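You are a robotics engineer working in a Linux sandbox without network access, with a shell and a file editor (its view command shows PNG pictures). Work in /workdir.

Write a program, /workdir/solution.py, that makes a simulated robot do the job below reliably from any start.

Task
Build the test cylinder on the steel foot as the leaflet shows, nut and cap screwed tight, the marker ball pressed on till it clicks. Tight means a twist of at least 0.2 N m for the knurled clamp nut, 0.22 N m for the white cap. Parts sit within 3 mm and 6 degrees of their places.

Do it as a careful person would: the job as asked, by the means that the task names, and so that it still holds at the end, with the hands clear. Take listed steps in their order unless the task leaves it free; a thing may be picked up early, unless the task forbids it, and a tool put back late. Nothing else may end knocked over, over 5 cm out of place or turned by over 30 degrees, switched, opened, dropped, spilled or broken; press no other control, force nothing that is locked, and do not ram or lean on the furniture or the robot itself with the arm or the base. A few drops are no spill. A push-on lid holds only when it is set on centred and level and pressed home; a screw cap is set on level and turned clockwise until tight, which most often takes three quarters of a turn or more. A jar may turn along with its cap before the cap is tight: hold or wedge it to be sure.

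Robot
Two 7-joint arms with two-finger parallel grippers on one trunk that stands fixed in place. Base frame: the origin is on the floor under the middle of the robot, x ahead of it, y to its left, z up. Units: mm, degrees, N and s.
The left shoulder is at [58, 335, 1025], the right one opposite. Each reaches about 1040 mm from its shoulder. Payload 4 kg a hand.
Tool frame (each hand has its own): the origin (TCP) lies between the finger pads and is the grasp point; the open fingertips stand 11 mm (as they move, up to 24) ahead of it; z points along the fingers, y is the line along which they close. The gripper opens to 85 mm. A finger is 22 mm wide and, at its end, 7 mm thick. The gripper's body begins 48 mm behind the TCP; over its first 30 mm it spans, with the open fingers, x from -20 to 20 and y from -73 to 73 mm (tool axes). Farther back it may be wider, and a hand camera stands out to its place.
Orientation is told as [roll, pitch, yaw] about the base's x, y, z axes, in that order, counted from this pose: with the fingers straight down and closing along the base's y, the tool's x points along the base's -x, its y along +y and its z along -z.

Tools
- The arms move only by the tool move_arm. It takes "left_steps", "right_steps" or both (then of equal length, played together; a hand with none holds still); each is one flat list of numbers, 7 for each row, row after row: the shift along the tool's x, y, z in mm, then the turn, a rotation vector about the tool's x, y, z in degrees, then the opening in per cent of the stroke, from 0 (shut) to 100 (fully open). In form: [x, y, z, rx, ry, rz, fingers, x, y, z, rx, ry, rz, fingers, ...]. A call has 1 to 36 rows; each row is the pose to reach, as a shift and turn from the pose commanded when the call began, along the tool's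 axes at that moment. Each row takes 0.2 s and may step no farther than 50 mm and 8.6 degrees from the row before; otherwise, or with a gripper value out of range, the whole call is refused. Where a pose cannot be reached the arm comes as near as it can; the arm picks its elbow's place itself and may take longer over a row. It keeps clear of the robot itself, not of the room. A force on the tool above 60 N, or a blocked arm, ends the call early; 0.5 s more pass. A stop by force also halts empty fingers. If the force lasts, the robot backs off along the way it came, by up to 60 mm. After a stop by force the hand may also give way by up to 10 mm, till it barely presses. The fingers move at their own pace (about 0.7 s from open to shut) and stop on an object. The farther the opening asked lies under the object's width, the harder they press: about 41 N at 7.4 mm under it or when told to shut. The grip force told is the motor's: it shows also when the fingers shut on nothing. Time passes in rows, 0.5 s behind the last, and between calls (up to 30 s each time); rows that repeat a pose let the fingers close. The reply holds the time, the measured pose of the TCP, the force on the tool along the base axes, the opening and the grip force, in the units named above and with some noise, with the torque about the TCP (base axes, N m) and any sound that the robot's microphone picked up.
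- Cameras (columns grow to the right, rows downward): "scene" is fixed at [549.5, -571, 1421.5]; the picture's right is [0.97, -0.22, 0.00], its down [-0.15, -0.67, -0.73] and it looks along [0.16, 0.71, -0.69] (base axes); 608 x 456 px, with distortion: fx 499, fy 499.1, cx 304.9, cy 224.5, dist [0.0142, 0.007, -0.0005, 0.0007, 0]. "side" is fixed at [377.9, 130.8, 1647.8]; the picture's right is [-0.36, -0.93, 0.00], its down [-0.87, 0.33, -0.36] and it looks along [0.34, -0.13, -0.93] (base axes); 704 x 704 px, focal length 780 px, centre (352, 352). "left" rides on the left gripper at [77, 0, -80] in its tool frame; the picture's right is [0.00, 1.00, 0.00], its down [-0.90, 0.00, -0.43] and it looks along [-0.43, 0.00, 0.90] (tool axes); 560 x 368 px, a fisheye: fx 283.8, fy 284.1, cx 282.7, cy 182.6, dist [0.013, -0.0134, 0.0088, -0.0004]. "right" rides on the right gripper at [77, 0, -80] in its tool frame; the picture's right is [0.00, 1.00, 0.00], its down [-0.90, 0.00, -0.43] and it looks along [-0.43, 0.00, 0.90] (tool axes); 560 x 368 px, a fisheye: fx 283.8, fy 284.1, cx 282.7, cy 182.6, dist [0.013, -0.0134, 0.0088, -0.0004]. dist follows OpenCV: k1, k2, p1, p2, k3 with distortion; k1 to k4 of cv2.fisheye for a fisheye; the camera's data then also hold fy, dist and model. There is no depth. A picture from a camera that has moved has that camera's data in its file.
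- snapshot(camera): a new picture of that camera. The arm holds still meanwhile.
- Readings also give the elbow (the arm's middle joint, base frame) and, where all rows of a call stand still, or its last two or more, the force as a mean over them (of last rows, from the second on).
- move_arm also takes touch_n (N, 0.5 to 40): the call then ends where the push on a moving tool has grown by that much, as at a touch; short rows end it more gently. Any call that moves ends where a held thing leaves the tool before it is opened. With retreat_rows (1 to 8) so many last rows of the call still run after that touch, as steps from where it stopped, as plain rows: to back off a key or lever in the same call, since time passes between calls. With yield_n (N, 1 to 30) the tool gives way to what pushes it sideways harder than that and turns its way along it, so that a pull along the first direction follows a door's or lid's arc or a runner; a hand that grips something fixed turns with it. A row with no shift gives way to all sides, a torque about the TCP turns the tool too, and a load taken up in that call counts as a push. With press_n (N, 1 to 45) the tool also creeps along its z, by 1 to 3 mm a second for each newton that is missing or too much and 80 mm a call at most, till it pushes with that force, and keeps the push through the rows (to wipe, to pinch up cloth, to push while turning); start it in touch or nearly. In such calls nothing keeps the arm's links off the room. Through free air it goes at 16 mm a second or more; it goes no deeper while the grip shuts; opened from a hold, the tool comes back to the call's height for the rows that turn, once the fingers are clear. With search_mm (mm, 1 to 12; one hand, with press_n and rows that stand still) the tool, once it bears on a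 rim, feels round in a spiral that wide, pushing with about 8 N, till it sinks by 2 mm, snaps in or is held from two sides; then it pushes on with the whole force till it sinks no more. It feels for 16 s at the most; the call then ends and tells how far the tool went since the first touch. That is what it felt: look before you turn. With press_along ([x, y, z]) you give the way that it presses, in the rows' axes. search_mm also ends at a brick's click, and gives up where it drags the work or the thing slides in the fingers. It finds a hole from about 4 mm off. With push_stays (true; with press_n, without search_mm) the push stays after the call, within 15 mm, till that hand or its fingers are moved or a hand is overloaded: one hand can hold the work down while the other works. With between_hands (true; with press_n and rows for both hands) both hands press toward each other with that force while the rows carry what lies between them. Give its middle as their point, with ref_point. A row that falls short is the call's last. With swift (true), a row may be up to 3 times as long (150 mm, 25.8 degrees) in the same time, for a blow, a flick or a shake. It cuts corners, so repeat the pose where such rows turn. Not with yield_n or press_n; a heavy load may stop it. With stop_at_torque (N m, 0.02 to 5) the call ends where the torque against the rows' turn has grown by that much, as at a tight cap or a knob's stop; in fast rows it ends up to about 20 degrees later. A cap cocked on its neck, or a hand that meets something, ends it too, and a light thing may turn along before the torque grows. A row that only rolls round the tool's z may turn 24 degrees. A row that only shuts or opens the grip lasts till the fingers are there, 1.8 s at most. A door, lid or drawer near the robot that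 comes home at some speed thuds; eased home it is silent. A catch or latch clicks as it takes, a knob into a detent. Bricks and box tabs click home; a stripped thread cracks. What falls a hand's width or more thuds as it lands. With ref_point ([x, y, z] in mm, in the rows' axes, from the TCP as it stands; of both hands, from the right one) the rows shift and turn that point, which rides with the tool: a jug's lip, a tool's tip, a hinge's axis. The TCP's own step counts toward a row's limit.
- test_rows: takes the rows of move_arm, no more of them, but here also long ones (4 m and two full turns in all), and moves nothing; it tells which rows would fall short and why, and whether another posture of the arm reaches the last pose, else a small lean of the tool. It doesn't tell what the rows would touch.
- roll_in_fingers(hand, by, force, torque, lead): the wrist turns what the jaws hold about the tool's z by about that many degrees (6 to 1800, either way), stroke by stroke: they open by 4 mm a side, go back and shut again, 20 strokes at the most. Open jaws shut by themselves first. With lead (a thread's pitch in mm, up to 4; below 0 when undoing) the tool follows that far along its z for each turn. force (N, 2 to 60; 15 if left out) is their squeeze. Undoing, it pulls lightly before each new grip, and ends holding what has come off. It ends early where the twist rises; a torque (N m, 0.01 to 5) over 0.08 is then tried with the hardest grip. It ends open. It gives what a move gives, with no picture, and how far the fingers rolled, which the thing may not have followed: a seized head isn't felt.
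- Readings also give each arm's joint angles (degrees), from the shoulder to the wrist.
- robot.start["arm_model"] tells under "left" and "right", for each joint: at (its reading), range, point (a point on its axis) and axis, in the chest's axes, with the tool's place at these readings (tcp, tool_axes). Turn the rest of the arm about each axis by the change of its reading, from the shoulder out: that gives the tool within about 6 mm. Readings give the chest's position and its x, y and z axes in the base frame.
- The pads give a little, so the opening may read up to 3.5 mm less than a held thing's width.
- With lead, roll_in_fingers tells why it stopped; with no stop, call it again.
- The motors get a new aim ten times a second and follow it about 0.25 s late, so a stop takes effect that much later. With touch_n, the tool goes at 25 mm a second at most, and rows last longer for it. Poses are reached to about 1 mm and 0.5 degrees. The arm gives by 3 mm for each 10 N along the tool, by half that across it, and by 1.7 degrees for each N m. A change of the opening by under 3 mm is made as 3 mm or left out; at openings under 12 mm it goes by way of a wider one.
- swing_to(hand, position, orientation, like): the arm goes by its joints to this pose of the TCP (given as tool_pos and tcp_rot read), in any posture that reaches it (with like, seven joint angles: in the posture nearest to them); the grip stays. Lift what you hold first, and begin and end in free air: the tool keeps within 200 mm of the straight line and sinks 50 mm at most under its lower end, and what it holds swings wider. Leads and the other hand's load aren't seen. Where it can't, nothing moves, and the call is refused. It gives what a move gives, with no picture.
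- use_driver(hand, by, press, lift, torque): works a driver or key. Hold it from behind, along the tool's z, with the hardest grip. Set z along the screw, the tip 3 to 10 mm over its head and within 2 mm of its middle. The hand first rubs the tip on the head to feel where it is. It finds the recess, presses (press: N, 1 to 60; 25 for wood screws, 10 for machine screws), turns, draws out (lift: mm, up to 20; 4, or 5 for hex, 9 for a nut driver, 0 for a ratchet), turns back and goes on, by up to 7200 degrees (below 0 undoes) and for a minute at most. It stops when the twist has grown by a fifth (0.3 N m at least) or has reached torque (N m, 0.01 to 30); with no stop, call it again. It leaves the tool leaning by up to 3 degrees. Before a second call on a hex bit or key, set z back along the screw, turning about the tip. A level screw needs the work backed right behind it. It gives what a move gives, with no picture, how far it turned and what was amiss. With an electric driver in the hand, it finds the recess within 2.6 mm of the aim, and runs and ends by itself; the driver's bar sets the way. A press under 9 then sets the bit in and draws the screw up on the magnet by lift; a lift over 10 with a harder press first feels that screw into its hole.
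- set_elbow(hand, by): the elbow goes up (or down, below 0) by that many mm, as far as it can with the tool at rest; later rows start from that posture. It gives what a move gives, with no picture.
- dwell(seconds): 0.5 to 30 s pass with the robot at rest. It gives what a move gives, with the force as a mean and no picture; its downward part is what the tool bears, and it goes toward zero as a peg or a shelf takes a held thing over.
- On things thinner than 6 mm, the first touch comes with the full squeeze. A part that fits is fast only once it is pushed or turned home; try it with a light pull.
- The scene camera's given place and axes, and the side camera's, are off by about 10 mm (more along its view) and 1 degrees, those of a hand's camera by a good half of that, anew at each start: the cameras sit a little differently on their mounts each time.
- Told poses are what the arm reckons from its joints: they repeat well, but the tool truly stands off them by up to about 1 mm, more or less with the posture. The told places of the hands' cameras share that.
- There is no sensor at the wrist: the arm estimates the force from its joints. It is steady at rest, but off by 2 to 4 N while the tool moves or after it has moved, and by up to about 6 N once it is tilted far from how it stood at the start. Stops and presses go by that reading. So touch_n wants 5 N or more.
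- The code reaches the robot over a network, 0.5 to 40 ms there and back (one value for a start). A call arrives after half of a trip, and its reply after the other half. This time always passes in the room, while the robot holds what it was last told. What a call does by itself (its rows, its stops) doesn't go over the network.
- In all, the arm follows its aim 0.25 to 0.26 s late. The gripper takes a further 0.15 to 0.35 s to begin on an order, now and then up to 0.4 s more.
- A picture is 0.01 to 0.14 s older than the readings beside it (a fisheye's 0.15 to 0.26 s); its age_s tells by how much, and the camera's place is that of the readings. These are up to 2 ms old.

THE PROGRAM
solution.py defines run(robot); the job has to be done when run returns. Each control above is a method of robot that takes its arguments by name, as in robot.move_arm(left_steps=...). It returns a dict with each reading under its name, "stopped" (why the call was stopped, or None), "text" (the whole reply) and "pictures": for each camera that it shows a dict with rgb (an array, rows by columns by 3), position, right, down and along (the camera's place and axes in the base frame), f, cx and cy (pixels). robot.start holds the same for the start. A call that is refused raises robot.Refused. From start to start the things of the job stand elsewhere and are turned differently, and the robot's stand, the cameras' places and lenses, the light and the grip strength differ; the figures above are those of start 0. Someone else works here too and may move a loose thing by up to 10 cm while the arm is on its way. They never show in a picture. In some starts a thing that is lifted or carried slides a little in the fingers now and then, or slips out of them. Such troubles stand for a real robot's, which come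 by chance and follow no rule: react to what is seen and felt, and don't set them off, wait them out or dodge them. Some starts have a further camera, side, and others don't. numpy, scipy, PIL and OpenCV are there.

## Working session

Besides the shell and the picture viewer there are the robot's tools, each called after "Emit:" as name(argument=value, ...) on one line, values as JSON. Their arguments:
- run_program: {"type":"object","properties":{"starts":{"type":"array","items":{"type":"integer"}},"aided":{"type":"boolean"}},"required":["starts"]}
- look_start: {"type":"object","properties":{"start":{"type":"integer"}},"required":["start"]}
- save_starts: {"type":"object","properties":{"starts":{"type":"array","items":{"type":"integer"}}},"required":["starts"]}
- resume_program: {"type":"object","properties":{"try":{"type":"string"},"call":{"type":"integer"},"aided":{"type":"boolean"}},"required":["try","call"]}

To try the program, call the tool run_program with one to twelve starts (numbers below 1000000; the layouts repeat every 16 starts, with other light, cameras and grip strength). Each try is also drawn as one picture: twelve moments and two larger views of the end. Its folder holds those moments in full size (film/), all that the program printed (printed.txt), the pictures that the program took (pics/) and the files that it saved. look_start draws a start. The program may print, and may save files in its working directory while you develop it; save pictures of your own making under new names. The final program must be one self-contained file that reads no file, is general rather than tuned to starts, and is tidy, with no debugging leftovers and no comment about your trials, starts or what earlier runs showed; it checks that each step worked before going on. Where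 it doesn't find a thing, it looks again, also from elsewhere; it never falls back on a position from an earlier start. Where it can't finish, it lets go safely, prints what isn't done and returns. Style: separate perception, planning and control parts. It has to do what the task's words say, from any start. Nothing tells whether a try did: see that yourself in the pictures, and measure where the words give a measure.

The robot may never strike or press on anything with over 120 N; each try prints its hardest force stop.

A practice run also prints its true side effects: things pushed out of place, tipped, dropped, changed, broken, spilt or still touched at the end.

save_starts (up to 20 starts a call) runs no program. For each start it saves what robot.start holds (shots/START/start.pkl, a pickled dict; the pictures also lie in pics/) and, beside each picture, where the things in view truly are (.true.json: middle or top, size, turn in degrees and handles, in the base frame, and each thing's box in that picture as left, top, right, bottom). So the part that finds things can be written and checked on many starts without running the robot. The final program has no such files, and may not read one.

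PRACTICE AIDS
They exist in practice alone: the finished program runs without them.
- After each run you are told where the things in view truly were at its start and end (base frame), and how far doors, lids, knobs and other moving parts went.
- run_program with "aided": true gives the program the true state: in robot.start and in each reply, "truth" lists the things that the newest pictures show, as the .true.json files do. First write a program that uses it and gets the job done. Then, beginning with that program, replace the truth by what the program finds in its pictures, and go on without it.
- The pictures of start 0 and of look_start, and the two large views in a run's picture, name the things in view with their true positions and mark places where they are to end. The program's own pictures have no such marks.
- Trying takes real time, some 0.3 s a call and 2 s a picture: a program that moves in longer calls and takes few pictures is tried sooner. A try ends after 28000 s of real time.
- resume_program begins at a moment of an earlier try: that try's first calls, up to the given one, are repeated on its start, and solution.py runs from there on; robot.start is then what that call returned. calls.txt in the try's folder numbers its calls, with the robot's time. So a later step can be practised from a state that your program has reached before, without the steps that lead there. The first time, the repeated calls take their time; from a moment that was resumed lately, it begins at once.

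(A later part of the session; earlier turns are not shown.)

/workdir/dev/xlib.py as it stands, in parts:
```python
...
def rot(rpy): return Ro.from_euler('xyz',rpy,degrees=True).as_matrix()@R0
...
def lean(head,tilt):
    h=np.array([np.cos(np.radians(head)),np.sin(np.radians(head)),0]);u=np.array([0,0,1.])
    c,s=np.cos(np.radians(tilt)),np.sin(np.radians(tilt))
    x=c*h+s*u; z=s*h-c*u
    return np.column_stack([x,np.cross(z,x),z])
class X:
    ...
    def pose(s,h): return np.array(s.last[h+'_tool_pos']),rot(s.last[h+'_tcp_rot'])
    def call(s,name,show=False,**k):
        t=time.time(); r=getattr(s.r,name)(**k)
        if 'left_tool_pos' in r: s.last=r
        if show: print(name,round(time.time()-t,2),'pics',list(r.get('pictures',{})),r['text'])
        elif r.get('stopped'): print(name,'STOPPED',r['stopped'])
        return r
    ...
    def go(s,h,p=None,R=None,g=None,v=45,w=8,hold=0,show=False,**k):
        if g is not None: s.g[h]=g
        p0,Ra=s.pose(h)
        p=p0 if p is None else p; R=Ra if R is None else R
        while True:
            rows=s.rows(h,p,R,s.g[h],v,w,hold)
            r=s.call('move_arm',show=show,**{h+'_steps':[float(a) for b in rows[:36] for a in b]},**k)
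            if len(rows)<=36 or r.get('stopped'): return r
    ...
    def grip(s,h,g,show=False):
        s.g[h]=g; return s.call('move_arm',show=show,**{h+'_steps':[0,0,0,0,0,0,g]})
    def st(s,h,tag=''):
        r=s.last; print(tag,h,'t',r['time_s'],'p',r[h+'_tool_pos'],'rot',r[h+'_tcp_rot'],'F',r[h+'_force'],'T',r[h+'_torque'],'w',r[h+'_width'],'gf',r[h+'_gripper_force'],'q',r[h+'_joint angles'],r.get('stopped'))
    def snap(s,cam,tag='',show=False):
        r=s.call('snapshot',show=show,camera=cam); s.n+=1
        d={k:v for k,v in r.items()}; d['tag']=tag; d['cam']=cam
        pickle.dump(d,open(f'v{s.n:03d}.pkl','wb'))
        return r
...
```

View /tmp/a.png

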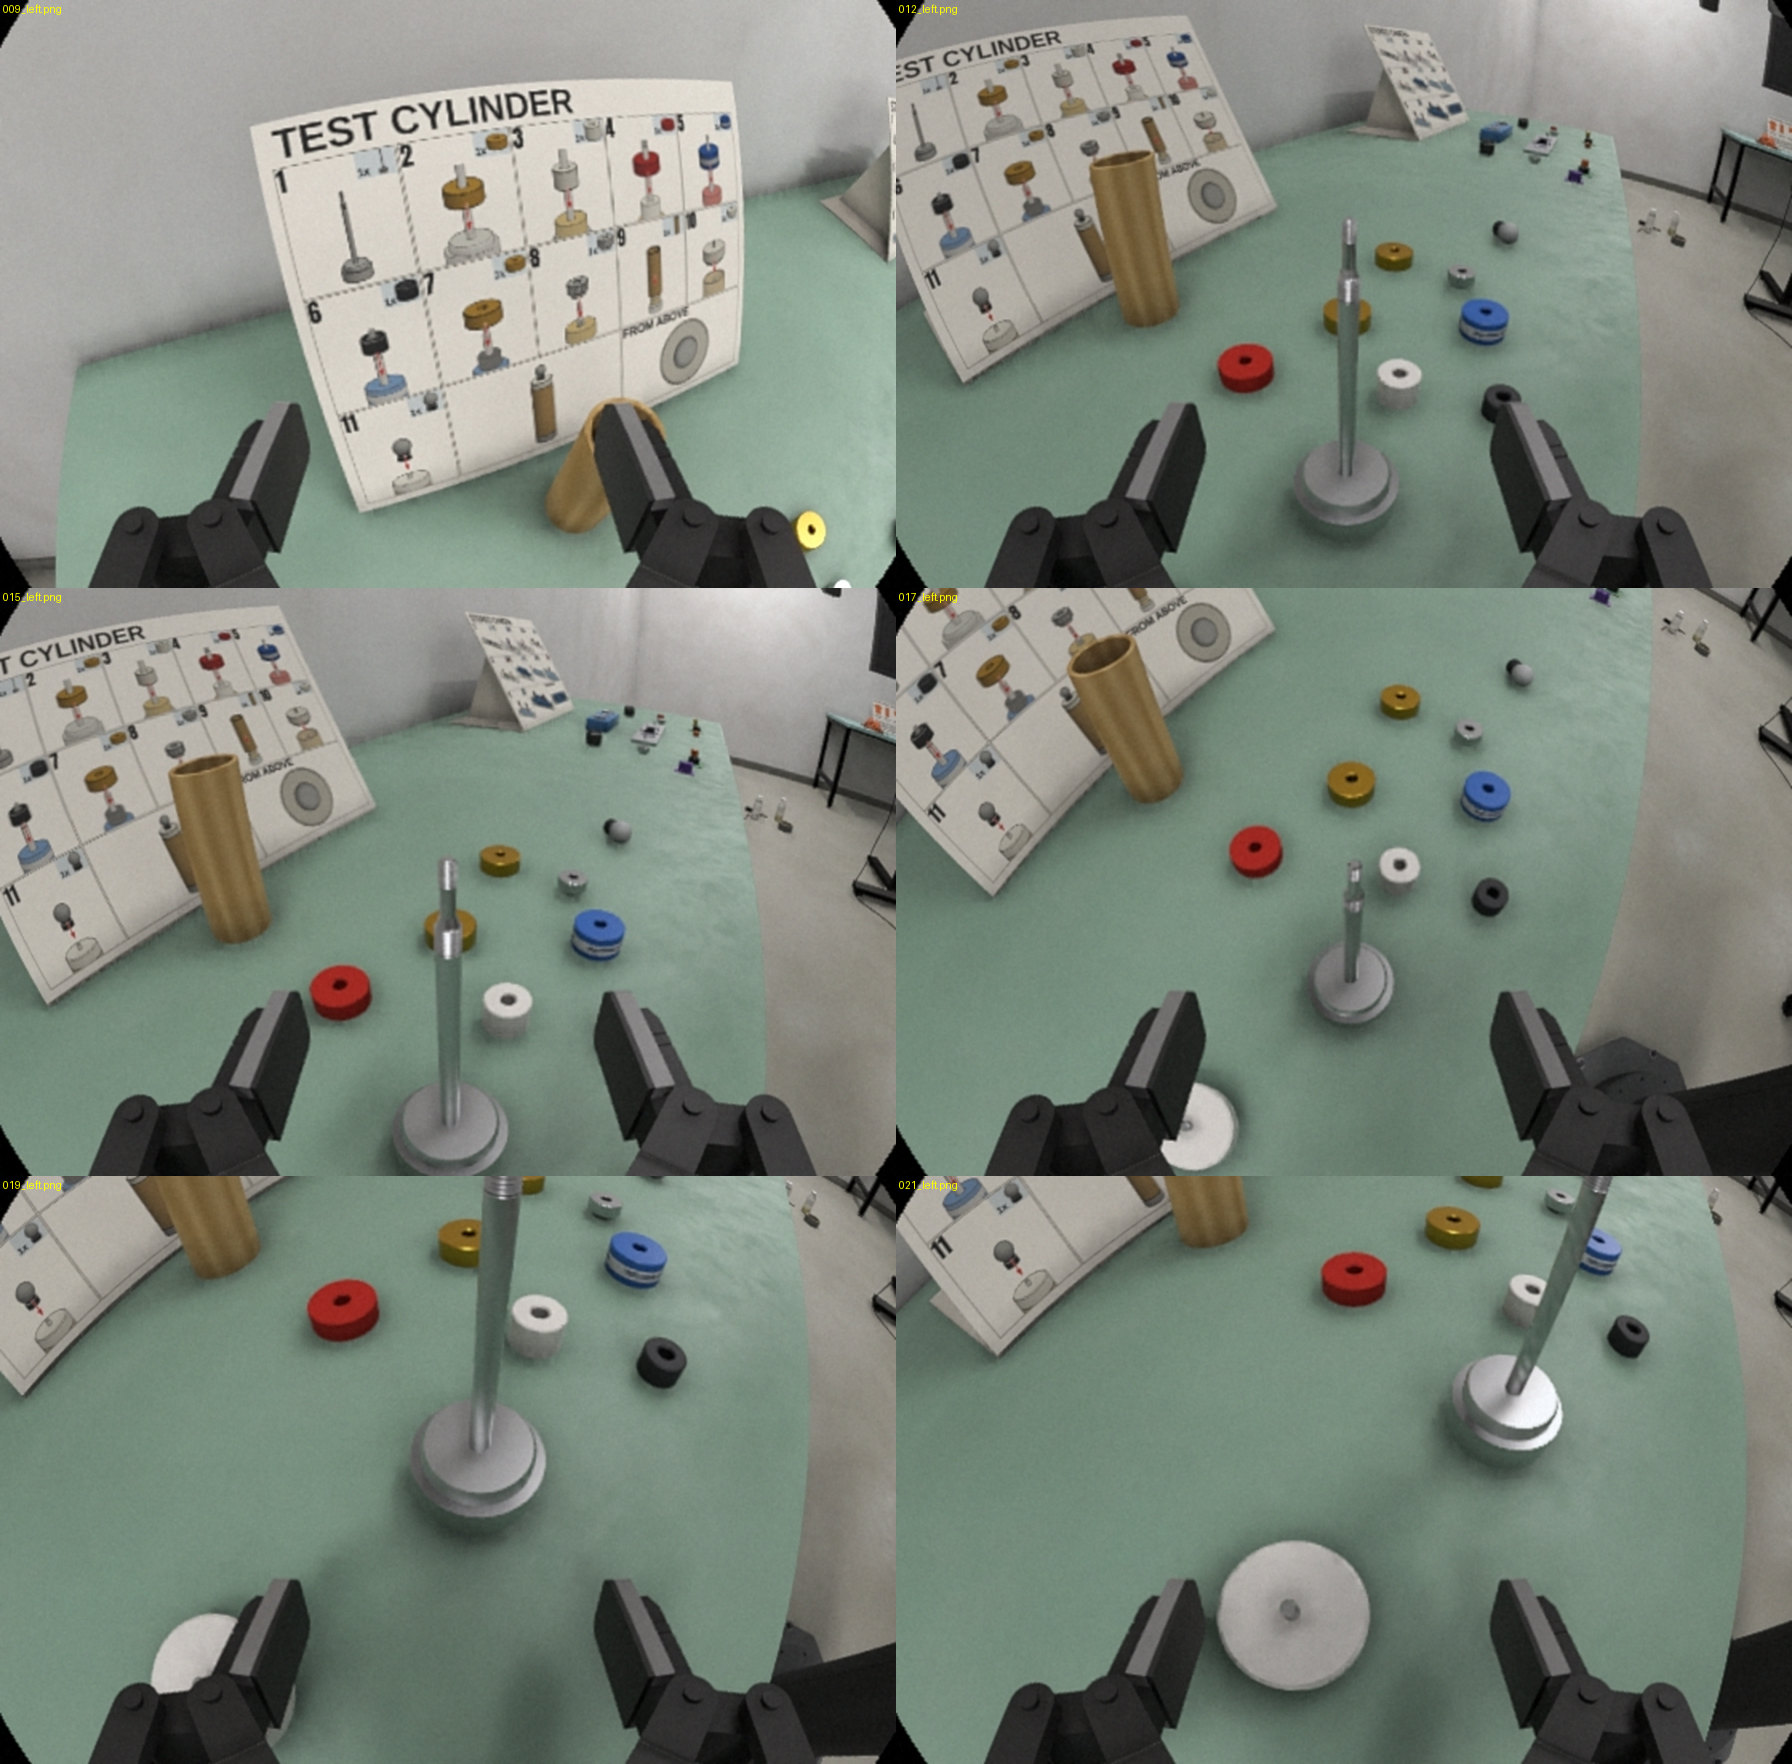

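View /tmp/b.png

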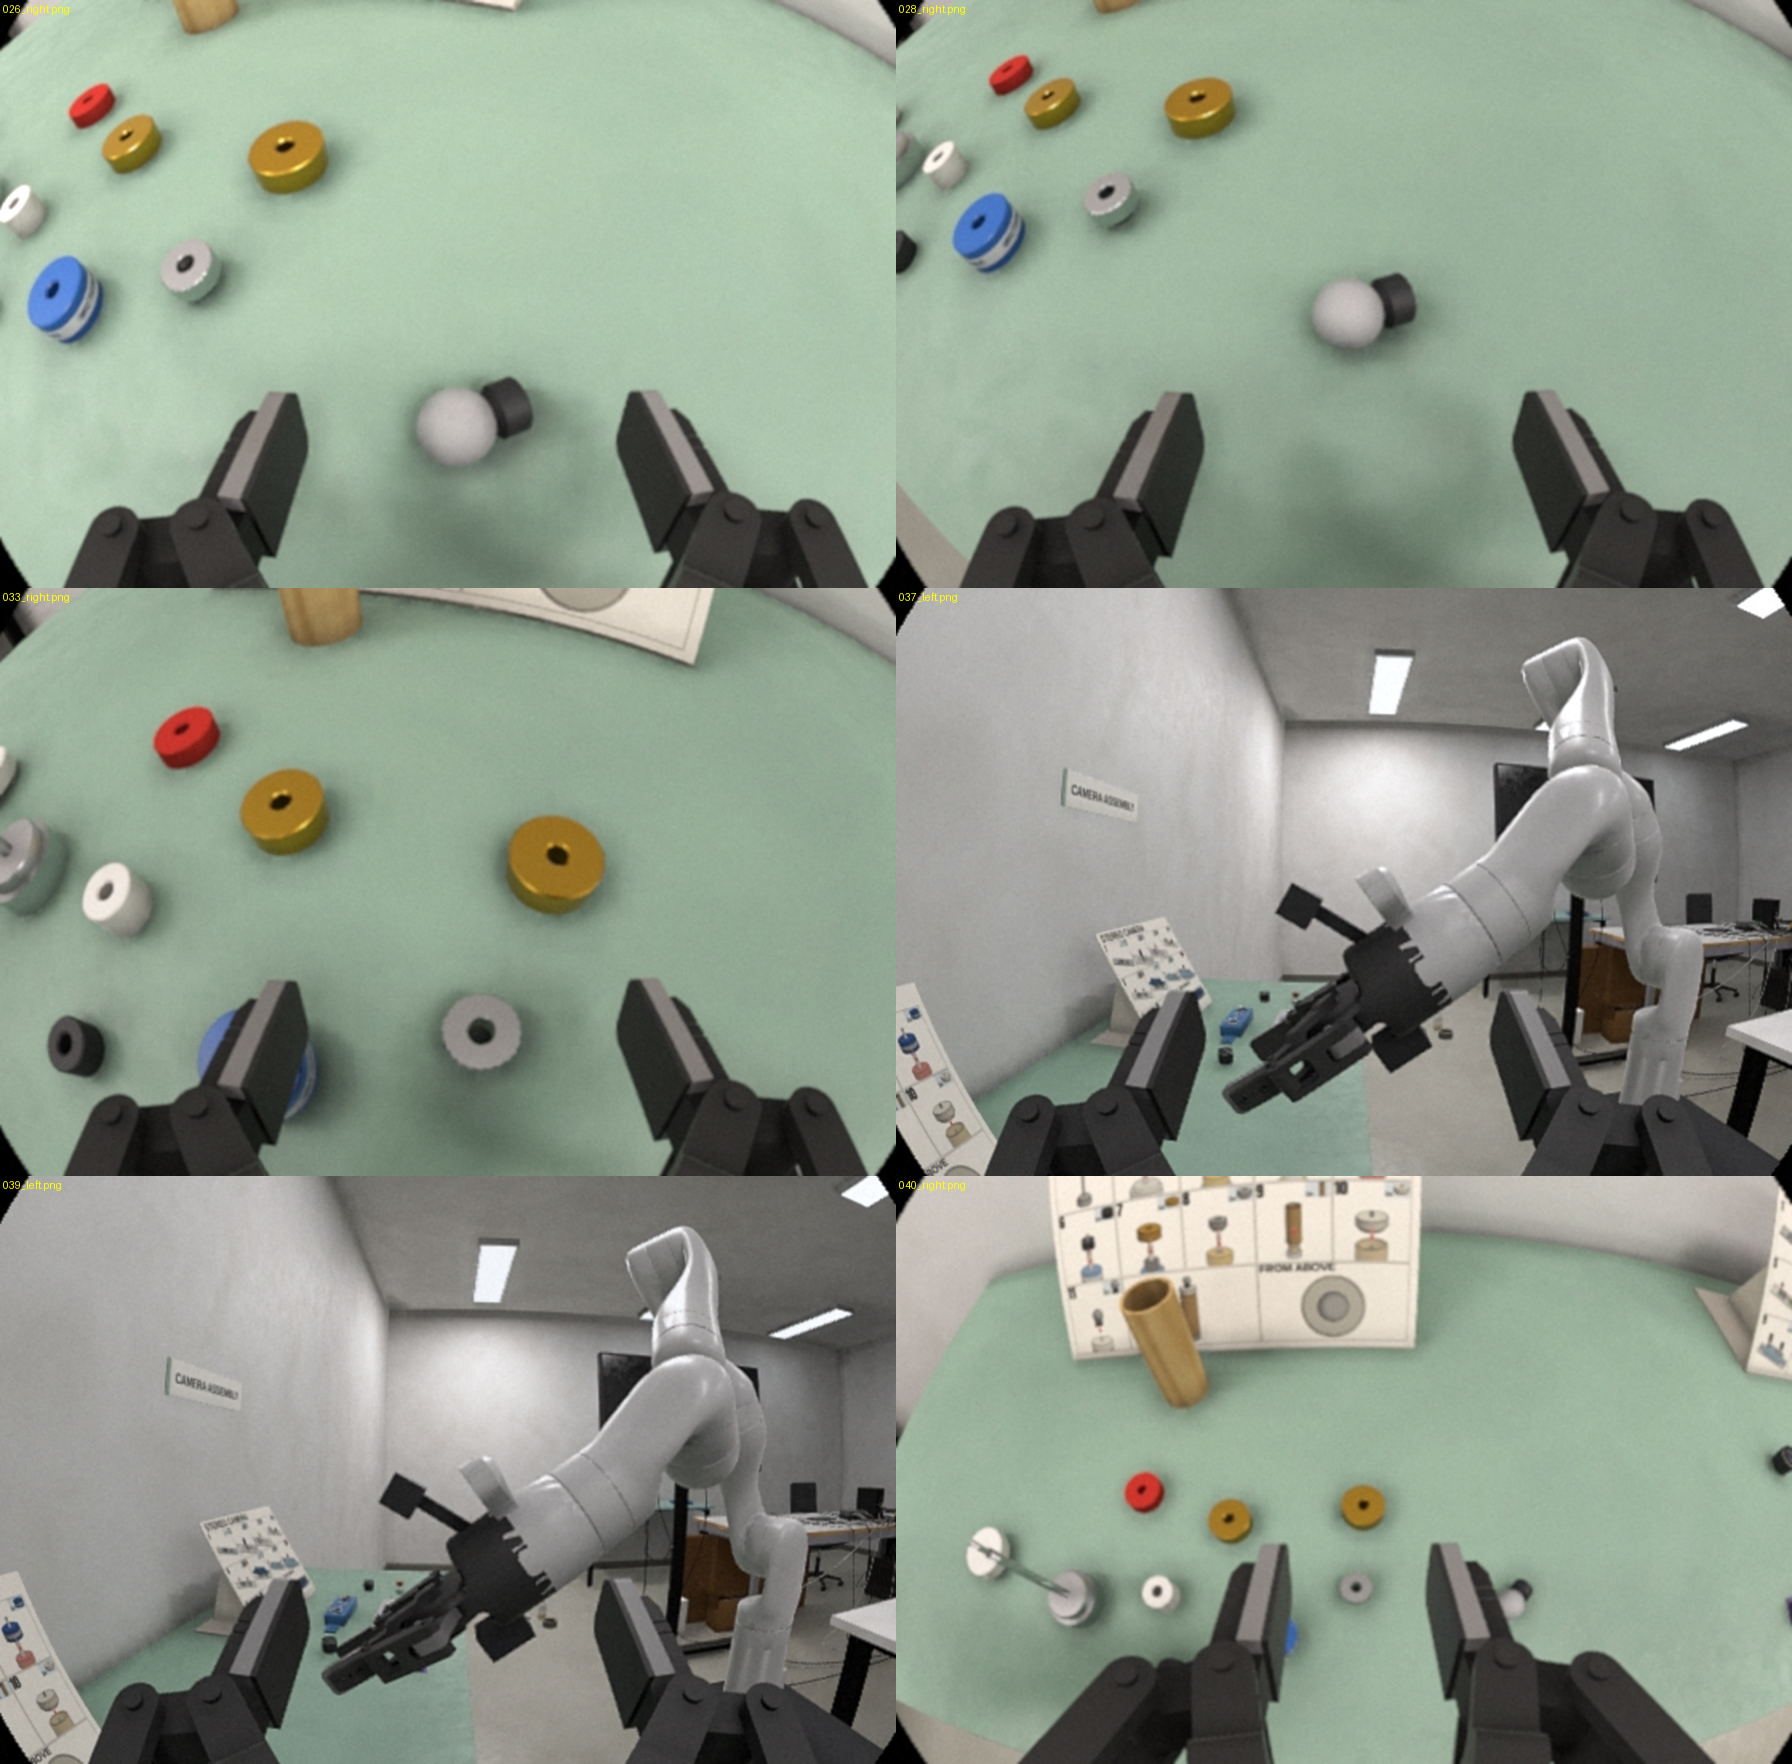

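```bash
cd /workdir/dev; cat > camlib.py <<'E'
import numpy as np, cv2, pickle, json
from scipy.spatial.transform import Rotation as Ro
from xlib import rot,lean
def Rc(p): return np.column_stack([p['right'],p['down'],p['along']])
def proj(p,P,R=None,C=None):
    R=Rc(p) if R is None else R; C=np.array(p['position']) if C is None else C
    q=(np.asarray(P,float)-C)@R
    if p.get('model')=='fisheye':
        r=np.hypot(q[...,0],q[...,1]); th=np.arctan2(r,q[...,2]); k=p['dist']; t2=th*th
        d=th*(1+t2*(k[0]+t2*(k[1]+t2*(k[2]+t2*k[3]))))/np.maximum(r,1e-9)
        return np.stack([p['f']*q[...,0]*d+p['cx'],p['fy']*q[...,1]*d+p['cy']],-1)
    x,y=q[...,0]/q[...,2],q[...,1]/q[...,2]
    if 'dist' in p:
        k=p['dist'];r2=x*x+y*y;f=1+r2*(k[0]+r2*(k[1]+r2*k[4]))
        x,y=x*f+2*k[2]*x*y+k[3]*(r2+2*x*x),y*f+k[2]*(r2+2*y*y)+2*k[3]*x*y
    return np.stack([p['f']*x+p['cx'],p.get('fy',p['f'])*y+p['cy']],-1)
def rect(p,o,u,v,ur,vr,s,grid=10,R=None,C=None):
    U,V=np.meshgrid(np.arange(ur[0],ur[1],1/s),np.arange(vr[1],vr[0],-1/s))
    uv=proj(p,np.array(o)+U[...,None]*np.array(u)+V[...,None]*np.array(v),R,C).astype(np.float32)
    im=cv2.remap(p['rgb'],uv[...,0],uv[...,1],cv2.INTER_CUBIC).copy()
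    if grid:
        ov=im.copy()
        for a in range(int(np.ceil(ur[0]/grid))*grid,int(ur[1]),grid):
            x=int(round((a-ur[0])*s)); cv2.line(ov,(x,0),(x,im.shape[0]),(255,0,255),1); cv2.putText(im,str(a),(x+2,12),0,.35,(255,255,0))
        for b in range(int(np.ceil(vr[0]/grid))*grid,int(vr[1]),grid):
            y=int(round((vr[1]-b)*s)); cv2.line(ov,(0,y),(im.shape[1],y),(255,0,255),1); cv2.putText(im,str(b),(2,y-2),0,.35,(255,255,0))
        im=(im*.7+ov*.3).astype(np.uint8)
    return im
def save(f,im): cv2.imwrite(f,im[...,::-1])
def load(f):
    d=pickle.load(open(f,'rb')); return d['pictures'][d['cam']]
def loadpng(f):
    p=json.load(open(f[:-4]+'.json')); p['rgb']=cv2.imread(f)[...,::-1].copy(); return p
E
cat > /tmp/m.py <<'E'
import sys; sys.path.insert(0,'/workdir/dev')
from camlib import *
D='/workdir/runs/002_start0/pics/'
p=loadpng(D+'039_left.png')
R=rot([-0.7,55,179.4]); o=np.array([599.6,-100.3,999.5])
save('/tmp/a.png',rect(p,o,-R[:,2],R[:,0],(-40,330),(-100,130),4.5))
h=np.array([np.cos(np.radians(30)),np.sin(np.radians(30)),0])
ims=[rect(loadpng(D+f),[648,148,740],h,[0,0,1],(-40,40),(-25,165),6) for f in ('012_left.png','015_left.png','019_left.png')]
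save('/tmp/b.png',np.hstack(ims))
E
python3 /tmp/m.py
```

```text
(no output)
```

View /tmp/a.png

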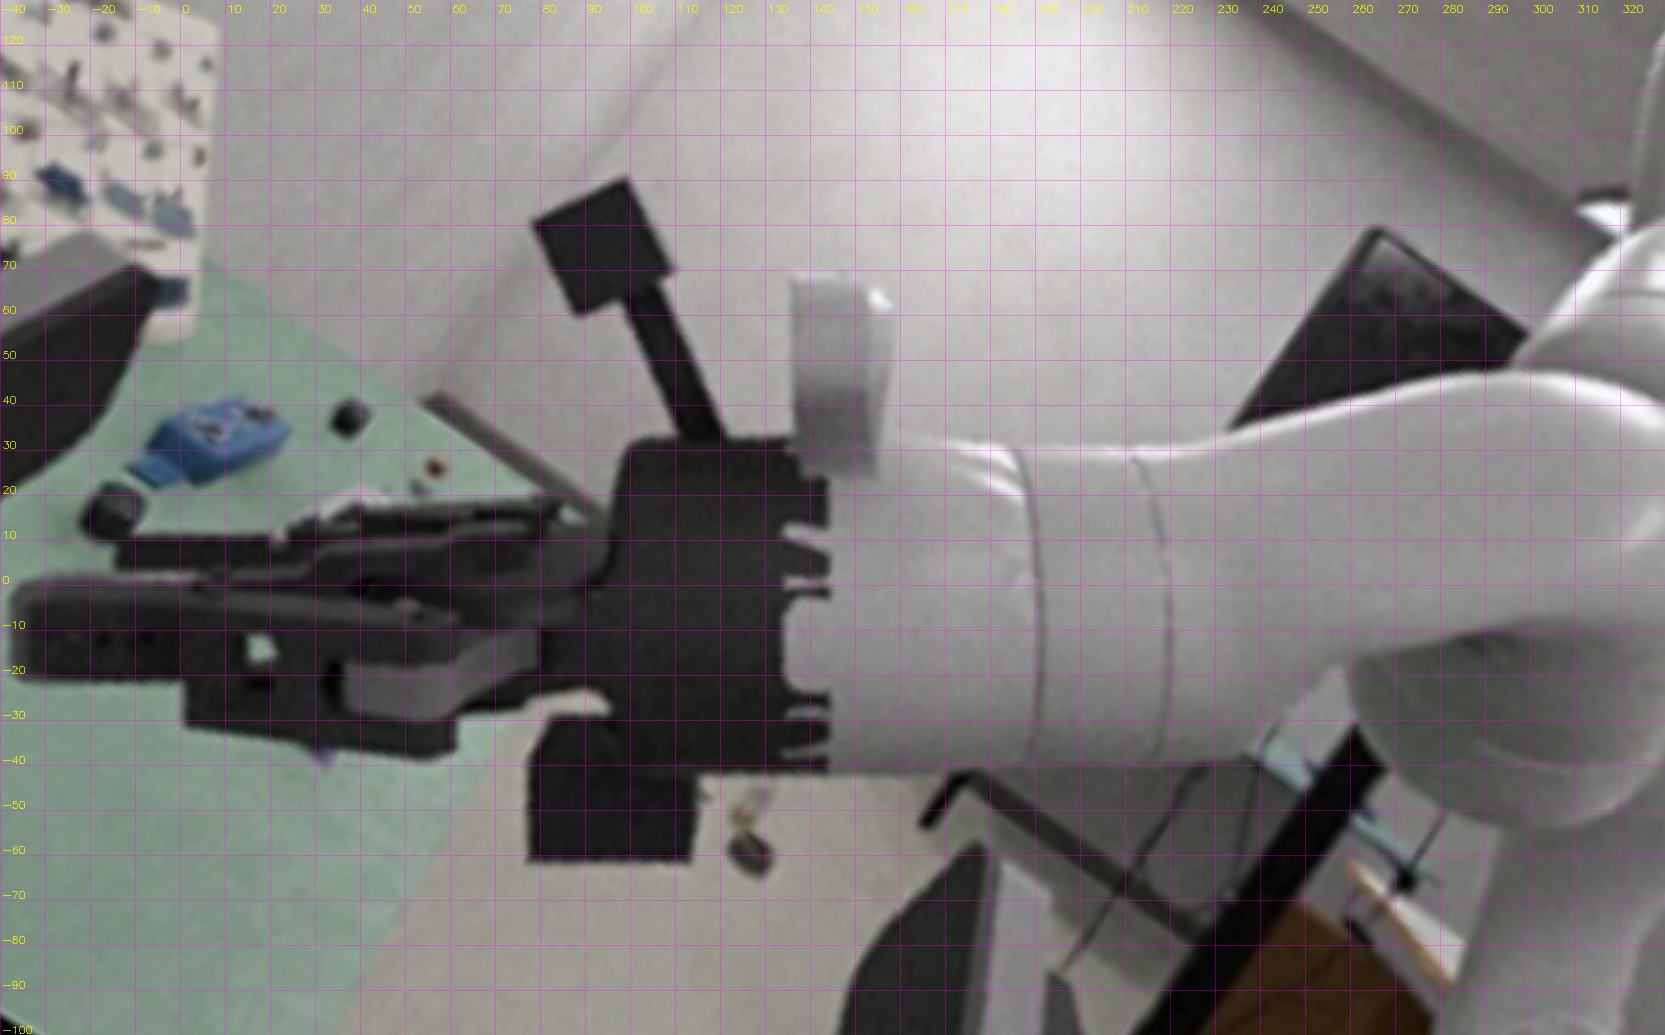

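View /tmp/b.png

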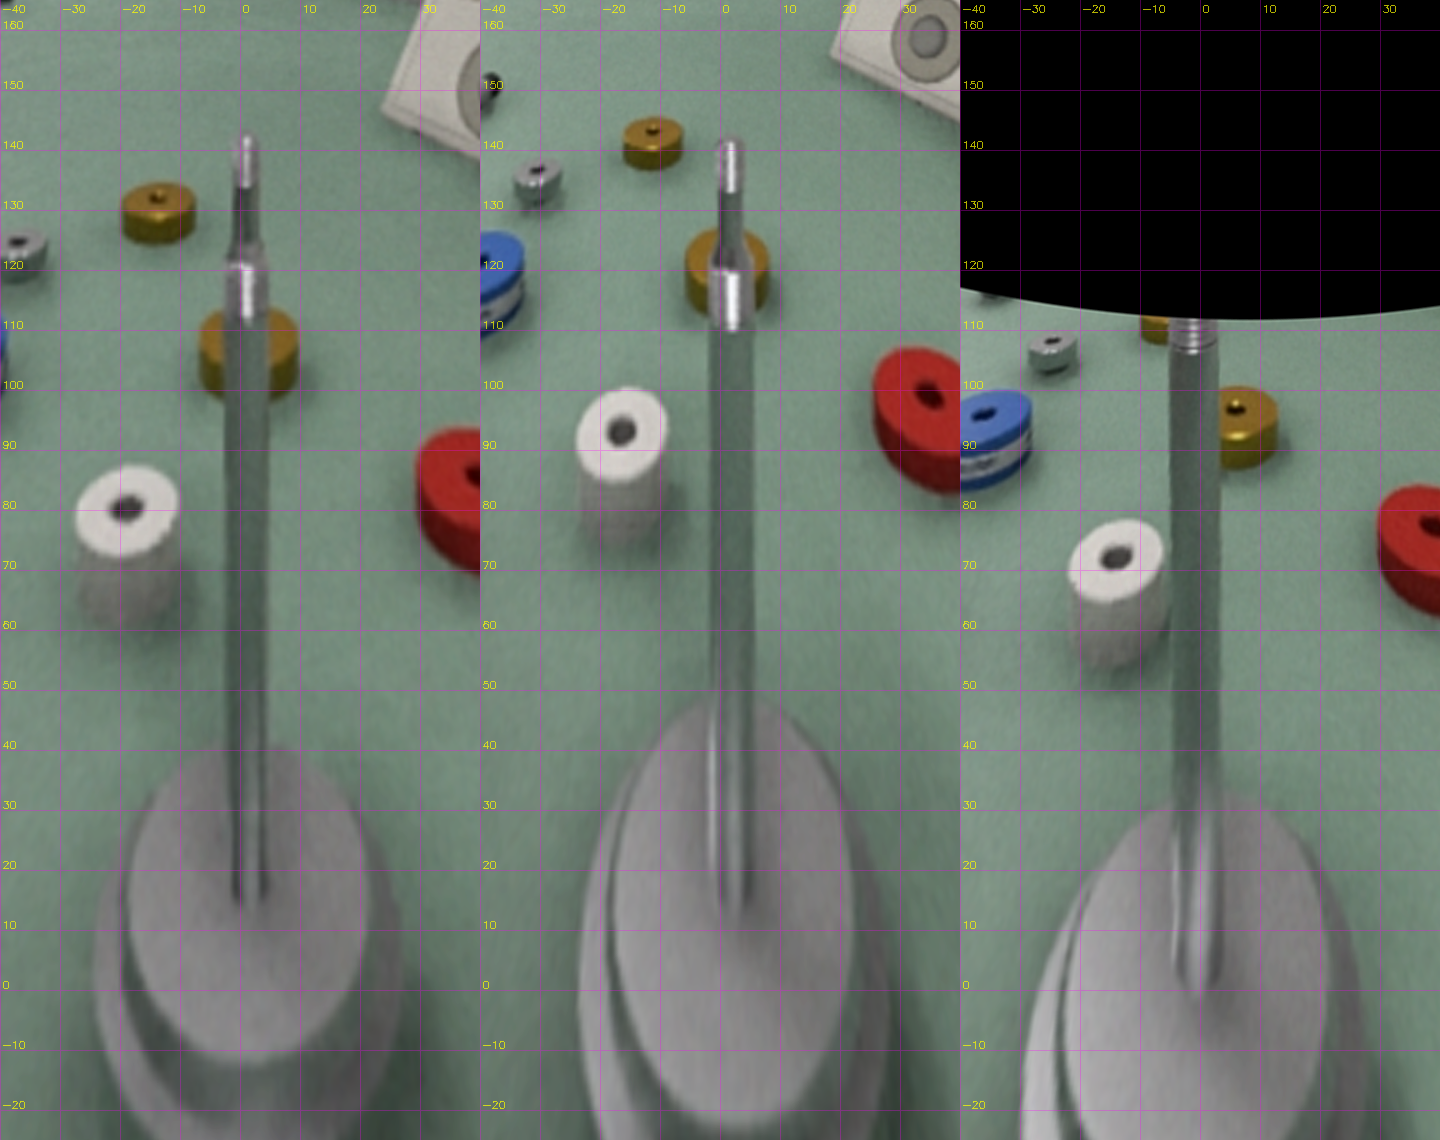

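```bash
cd /workdir/dev; cat > xplan.py <<'E'
def tipz(w): return 24.2-57.15*(1-np.sqrt(1-((w/2-6)/57.15)**2))
def boxpts(x,y,z,step=8):
    ax=[np.linspace(a,b,max(2,int(np.ceil(abs(b-a)/step))+1)) for a,b in (x,y,z)]
    G=np.stack(np.meshgrid(*ax,indexing='ij'),-1)
    m=np.ones(G.shape[:3],bool); m[1:-1,1:-1,1:-1]=False
    return G[m]
def handpts(w):
    t=tipz(w); y=w/2; P=[]
    for s in (1,-1):
        P+=[boxpts((-11,11),(s*y,s*(y+8)),(t-20,t)),boxpts((-13,13),(s*y,s*(y+16)),(t-40,t-20)),boxpts((-20,20),(s*y,s*(y+32)),(-85,t-40),10)]
    P+=[boxpts((-57,-30),(-22,22),(-112,-74),10),boxpts((66,97),(-11,11),(-105,-75),12),boxpts((35,74),(-46,46),(-157,-130),15)]
    a=np.radians(np.arange(0,360,20))
    for z in np.arange(-90,-360,-15):
        r=38 if z>-240 else 48
        P.append(np.c_[r*np.cos(a),r*np.sin(a),a*0+z])
    return np.vstack(P)
def clear(P,obs):
    o=np.array(obs); dr=np.linalg.norm(P[:,None,:2]-o[None,:,:2],axis=2)-o[:,2]; dz=P[:,2,None]-o[:,3]
    return np.where((dr>0)&(dz>0),np.hypot(dr,dz),np.maximum(dr,dz)).min()
SH={'left':np.array([58,335,1025.]),'right':np.array([58,-335,1025.])}
def obstacles(things,skip):
    O=[]
    for t in things:
        if t is skip: continue
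        c=t['centre']
        if t['name']=='steel foot': O+=[(c[0],c[1],26,767),(c[0],c[1],20,895)]
        else: O.append((c[0],c[1],t['size'][0]/2+(8 if 'ball' in t['name'] else 0),t['foot_top_z'][1]))
    return O
def corner_pose(xy,z,head,tilt,w):
    R=lean(head,tilt); return np.array([xy[0],xy[1],z])-R@np.array([-11,0,tipz(w)]),R
def best(hand,xy,z,tilt,w,wopen,obs):
    out=[]; d=np.array(xy[:2])-SH[hand][:2]; a0=np.degrees(np.arctan2(d[1],d[0]))
    for da in range(-60,61,5):
        p,R=corner_pose(xy,z,a0+da,tilt,w); r=np.linalg.norm(p-309.5*R[:,2]-SH[hand])
        if not 300<r<715: continue
        c=clear(handpts(wopen)@R.T+p,obs)
        out.append((min(c,20)-abs(da)*.1,a0+da,c))
    return max(out) if out else None
E
cat > e2.py <<'E'
def tr(x,names,cam='scene'):
    r=x.snap(cam)
    for t in r['truth']:
        if t['name'] in names: print('   TRUTH',t['name'],t['centre'],'tilt',t['tilt'],'yaw',t['yaw'],t['foot_top_z'])
    return r['truth']
def fine(x,h,p,R):
    x.go(h,p,R); x.go(h,p,R)
def run(robot):
    x=X(robot); T=robot.start['truth']; print([t['name'] for t in T])
    seen={}
    for t in T: seen[(t['name'],tuple(t['centre']))]=t
    T=list(seen.values())
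    get=lambda n,i=0:[t for t in T if t['name']==n][i]
    x.go('right',[450,-450,1050],lean(100,0)); x.go('right',[450,-450,1050],lean(20,30))
    x.go('left',[480,350,1050],lean(-100,0)); x.go('left',[550,300,1000],lean(-20,45))
    foot=get('steel foot'); F=foot['centre']; top=765; h='left'
    for name in ['brass weight','white spacer','red damper','blue logger','black spacer','brass weight','knurled clamp nut']:
        t=get(name); w=t['size'][0]; H=t['size'][2]
        b=best(h,t['centre'],742,45,w,w+16,obstacles(T,t)); print('=====',name,b)
        p,R=corner_pose(t['centre'],742,b[1],45,w)
        x.go(h,[p[0],p[1],950],R,g=(w+16)/.85); fine(x,h,p+[0,0,35],R); x.snap(h,'pre')
        x.go(h,p,R,v=8,touch_n=8); x.st(h,'down')
        x.grip(h,0); x.st(h,'shut'); x.snap(h,'shut')
        p,R=x.pose(h); off=R.T@(np.array([*t['centre'][:2],740])-p); tl=R.T@[0,0,1]
        x.go(h,[p[0],p[1],950]); x.st(h,'up'); T.remove(t)
        R=lean(-18,45); q=np.array([F[0],F[1],900])-R@off
        x.go(h,[q[0],q[1],950],R); fine(x,h,q,R); x.st(h,'over'); x.snap(h,'over')
        x.go(h,q+[0,0,top-900-6],R,v=5,touch_n=7); x.st(h,'placed'); print('   bottom z',(x.pose(h)[0]+x.pose(h)[1]@off)); x.snap(h,'placed')
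        x.grip(h,(w+16)/.85); x.st(h,'open')
        p,R=x.pose(h); x.go(h,p-R[:,2]*50); x.go(h,[*x.pose(h)[0][:2],950])
        x.snap(h,'after')
        Tn=tr(x,[name,'steel foot']); F=[t for t in Tn if t['name']=='steel foot'][0]['centre']; top+=H
E
cat xlib.py xplan.py e2.py > ../solution.py
```

```text
(no output)
```

Emit:
run_program(starts=[0], aided=true)

```text
start 0: the program ran to its end; ended at 167 s after 137 calls; force stops 0; side effects: none; picture: runs/003_start0/film.png
truly, at the start (base frame, mm): steel foot middle [648.0, 148.0, 817.0], turned 130.0 degrees; brass weight middle [729.0, 7.0, 747.0], turned -65.0 degrees; white spacer middle [660.0, 62.0, 750.0], turned 167.0 degrees; red damper middle [757.0, 97.0, 747.0], turned -140.0 degrees; blue logger middle [631.0, -37.0, 750.0], turned -18.0 degrees; black spacer middle [595.0, 46.0, 747.0], turned -153.0 degrees; brass weight middle [743.0, -109.0, 747.0], turned -175.0 degrees; wooden sleeve middle [885.0, 80.0, 808.0], turned -164.0 degrees; knurled clamp nut middle [670.0, -102.0, 747.0], turned -149.0 degrees; white cap middle [681.0, 273.0, 755.0], turned 77.0 degrees; marker ball middle [655.0, -231.0, 752.0], turned -47.0 degrees
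truly, at the end (base frame, mm): steel foot middle [649.0, 149.0, 817.0], turned 130.0 degrees; brass weight middle [650.0, 149.0, 773.0], turned -67.0 degrees; white spacer middle [650.0, 149.0, 791.0], turned 144.0 degrees; red damper middle [649.0, 149.0, 808.0], turned 172.0 degrees; blue logger middle [650.0, 149.0, 825.0], turned -3.0 degrees; black spacer middle [649.0, 149.0, 842.0], turned -142.0 degrees; brass weight middle [649.0, 149.0, 857.0], turned -164.0 degrees; wooden sleeve middle [885.0, 80.0, 808.0], turned -164.0 degrees; knurled clamp nut middle [649.0, 149.0, 880.0], turned -132.0 degrees; white cap middle [681.0, 273.0, 755.0], turned 77.0 degrees; marker ball middle [655.0, -231.0, 752.0], turned -47.0 degrees; processor module middle [595.0, -605.0, 749.0], turned -90.0 degrees; sensor board middle [580.0, -690.0, 747.0], turned -96.0 degrees
 pose now lies on the row's line, as far along as the tool got
placed left t 142.6 p [641.4, 150.7, 875.3] rot [-0.1, 45.1, 162.2] F [-1.1, 2.5, 0.5] T [-0.36, -0.21, 0.08] w 37.2 gf 40.9 q [-4.7, 39.3, -30.5, 116.1, -39.6, -23.2, 49.4] stopped in row 12 (left hand): the force on the tool changed by as much as was asked; the commanded pose now lies on the row's line, as far along as the tool got
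   bottom z [649.48 148.22 849.91]
open left t 144.0 p [641.4, 150.8, 875.3] rot [-0.1, 45.1, 162.2] F [-0.9, 2.4, 0.8] T [-0.38, -0.23, 0.08] w 54.8 gf 0.1 q [-4.8, 39.3, -30.6, 116.1, -39.6, -23.2, 49.4] None
   TRUTH steel foot [649.0, 148.0, 817.0] tilt 0 yaw 130.0 [740.0, 893.0]
   TRUTH brass weight [649.0, 148.0, 773.0] tilt 0 yaw -67.0 [766.0, 781.0]
   TRUTH brass weight [649.0, 149.0, 857.0] tilt 0 yaw -164.0 [850.0, 865.0]
===== knurled clamp nut (20.0, np.float64(-35.52882081577146), np.float64(76.9673571832783))
down left t 153.3 p [662.8, -96.8, 766.2] rot [0.4, 45.3, 144.8] F [0.6, 2.0, 1.8] T [-0.27, 0.08, 0.14] w 42.8 gf 0.1 q [19.7, 61.1, -25.9, 90.4, -41.8, -20.8, 57.7] None
shut left t 155.2 p [662.7, -96.7, 766.2] rot [0.4, 45.2, 144.8] F [0.5, 2.0, 1.9] T [-0.26, 0.08, 0.14] w 26.0 gf 40.5 q [19.7, 61.1, -25.9, 90.5, -41.7, -20.8, 57.7] None
up left t 156.9 p [662.0, -97.6, 950.7] rot [0.5, 45.2, 144.8] F [-1.2, 1.0, 1.3] T [-0.3, -0.03, 0.3] w 26.0 gf 40.7 q [47.2, 39.6, 20.3, 87.5, -56.0, 14.7, 48.7] None
over left t 161.7 p [639.4, 151.1, 925.7] rot [0.5, 45.0, 162.3] F [-1.3, 2.4, 0.2] T [-0.44, -0.09, 0.24] w 26.0 gf 40.9 q [-1.4, 30.8, -24.5, 114.2, -49.0, -13.0, 55.5] None
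move_arm STOPPED stopped in row 9 (left hand): the force on the tool changed by as much as was asked; the commanded pose now lies on the row's line, as far along as the tool got
placed left t 164.0 p [640.7, 151.7, 898.5] rot [-0.1, 45.0, 161.9] F [-1.2, 2.7, 1.5] T [-0.29, 0.06, -0.05] w 26.0 gf 40.7 q [-3.8, 35.4, -28.5, 115.4, -43.5, -18.7, 52.0] stopped in row 9 (left hand): the force on the tool changed by as much as was asked; the commanded pose now lies on the row's line, as far along as the tool got
   bottom z [649.22 149.02 872.27]
open left t 165.2 p [640.6, 151.7, 898.5] rot [-0.1, 45.0, 161.9] F [-0.2, 2.4, 0.9] T [-0.34, 0.03, -0.02] w 42.4 gf 0.1 q [-3.8, 35.4, -28.5, 115.4, -43.5, -18.7, 52.1] None
   TRUTH steel foot [649.0, 149.0, 817.0] tilt 0 yaw 130.0 [740.0, 893.0]
   TRUTH knurled clamp nut [649.0, 149.0, 880.0] tilt 0 yaw -132.0 [872.0, 887.0]
```

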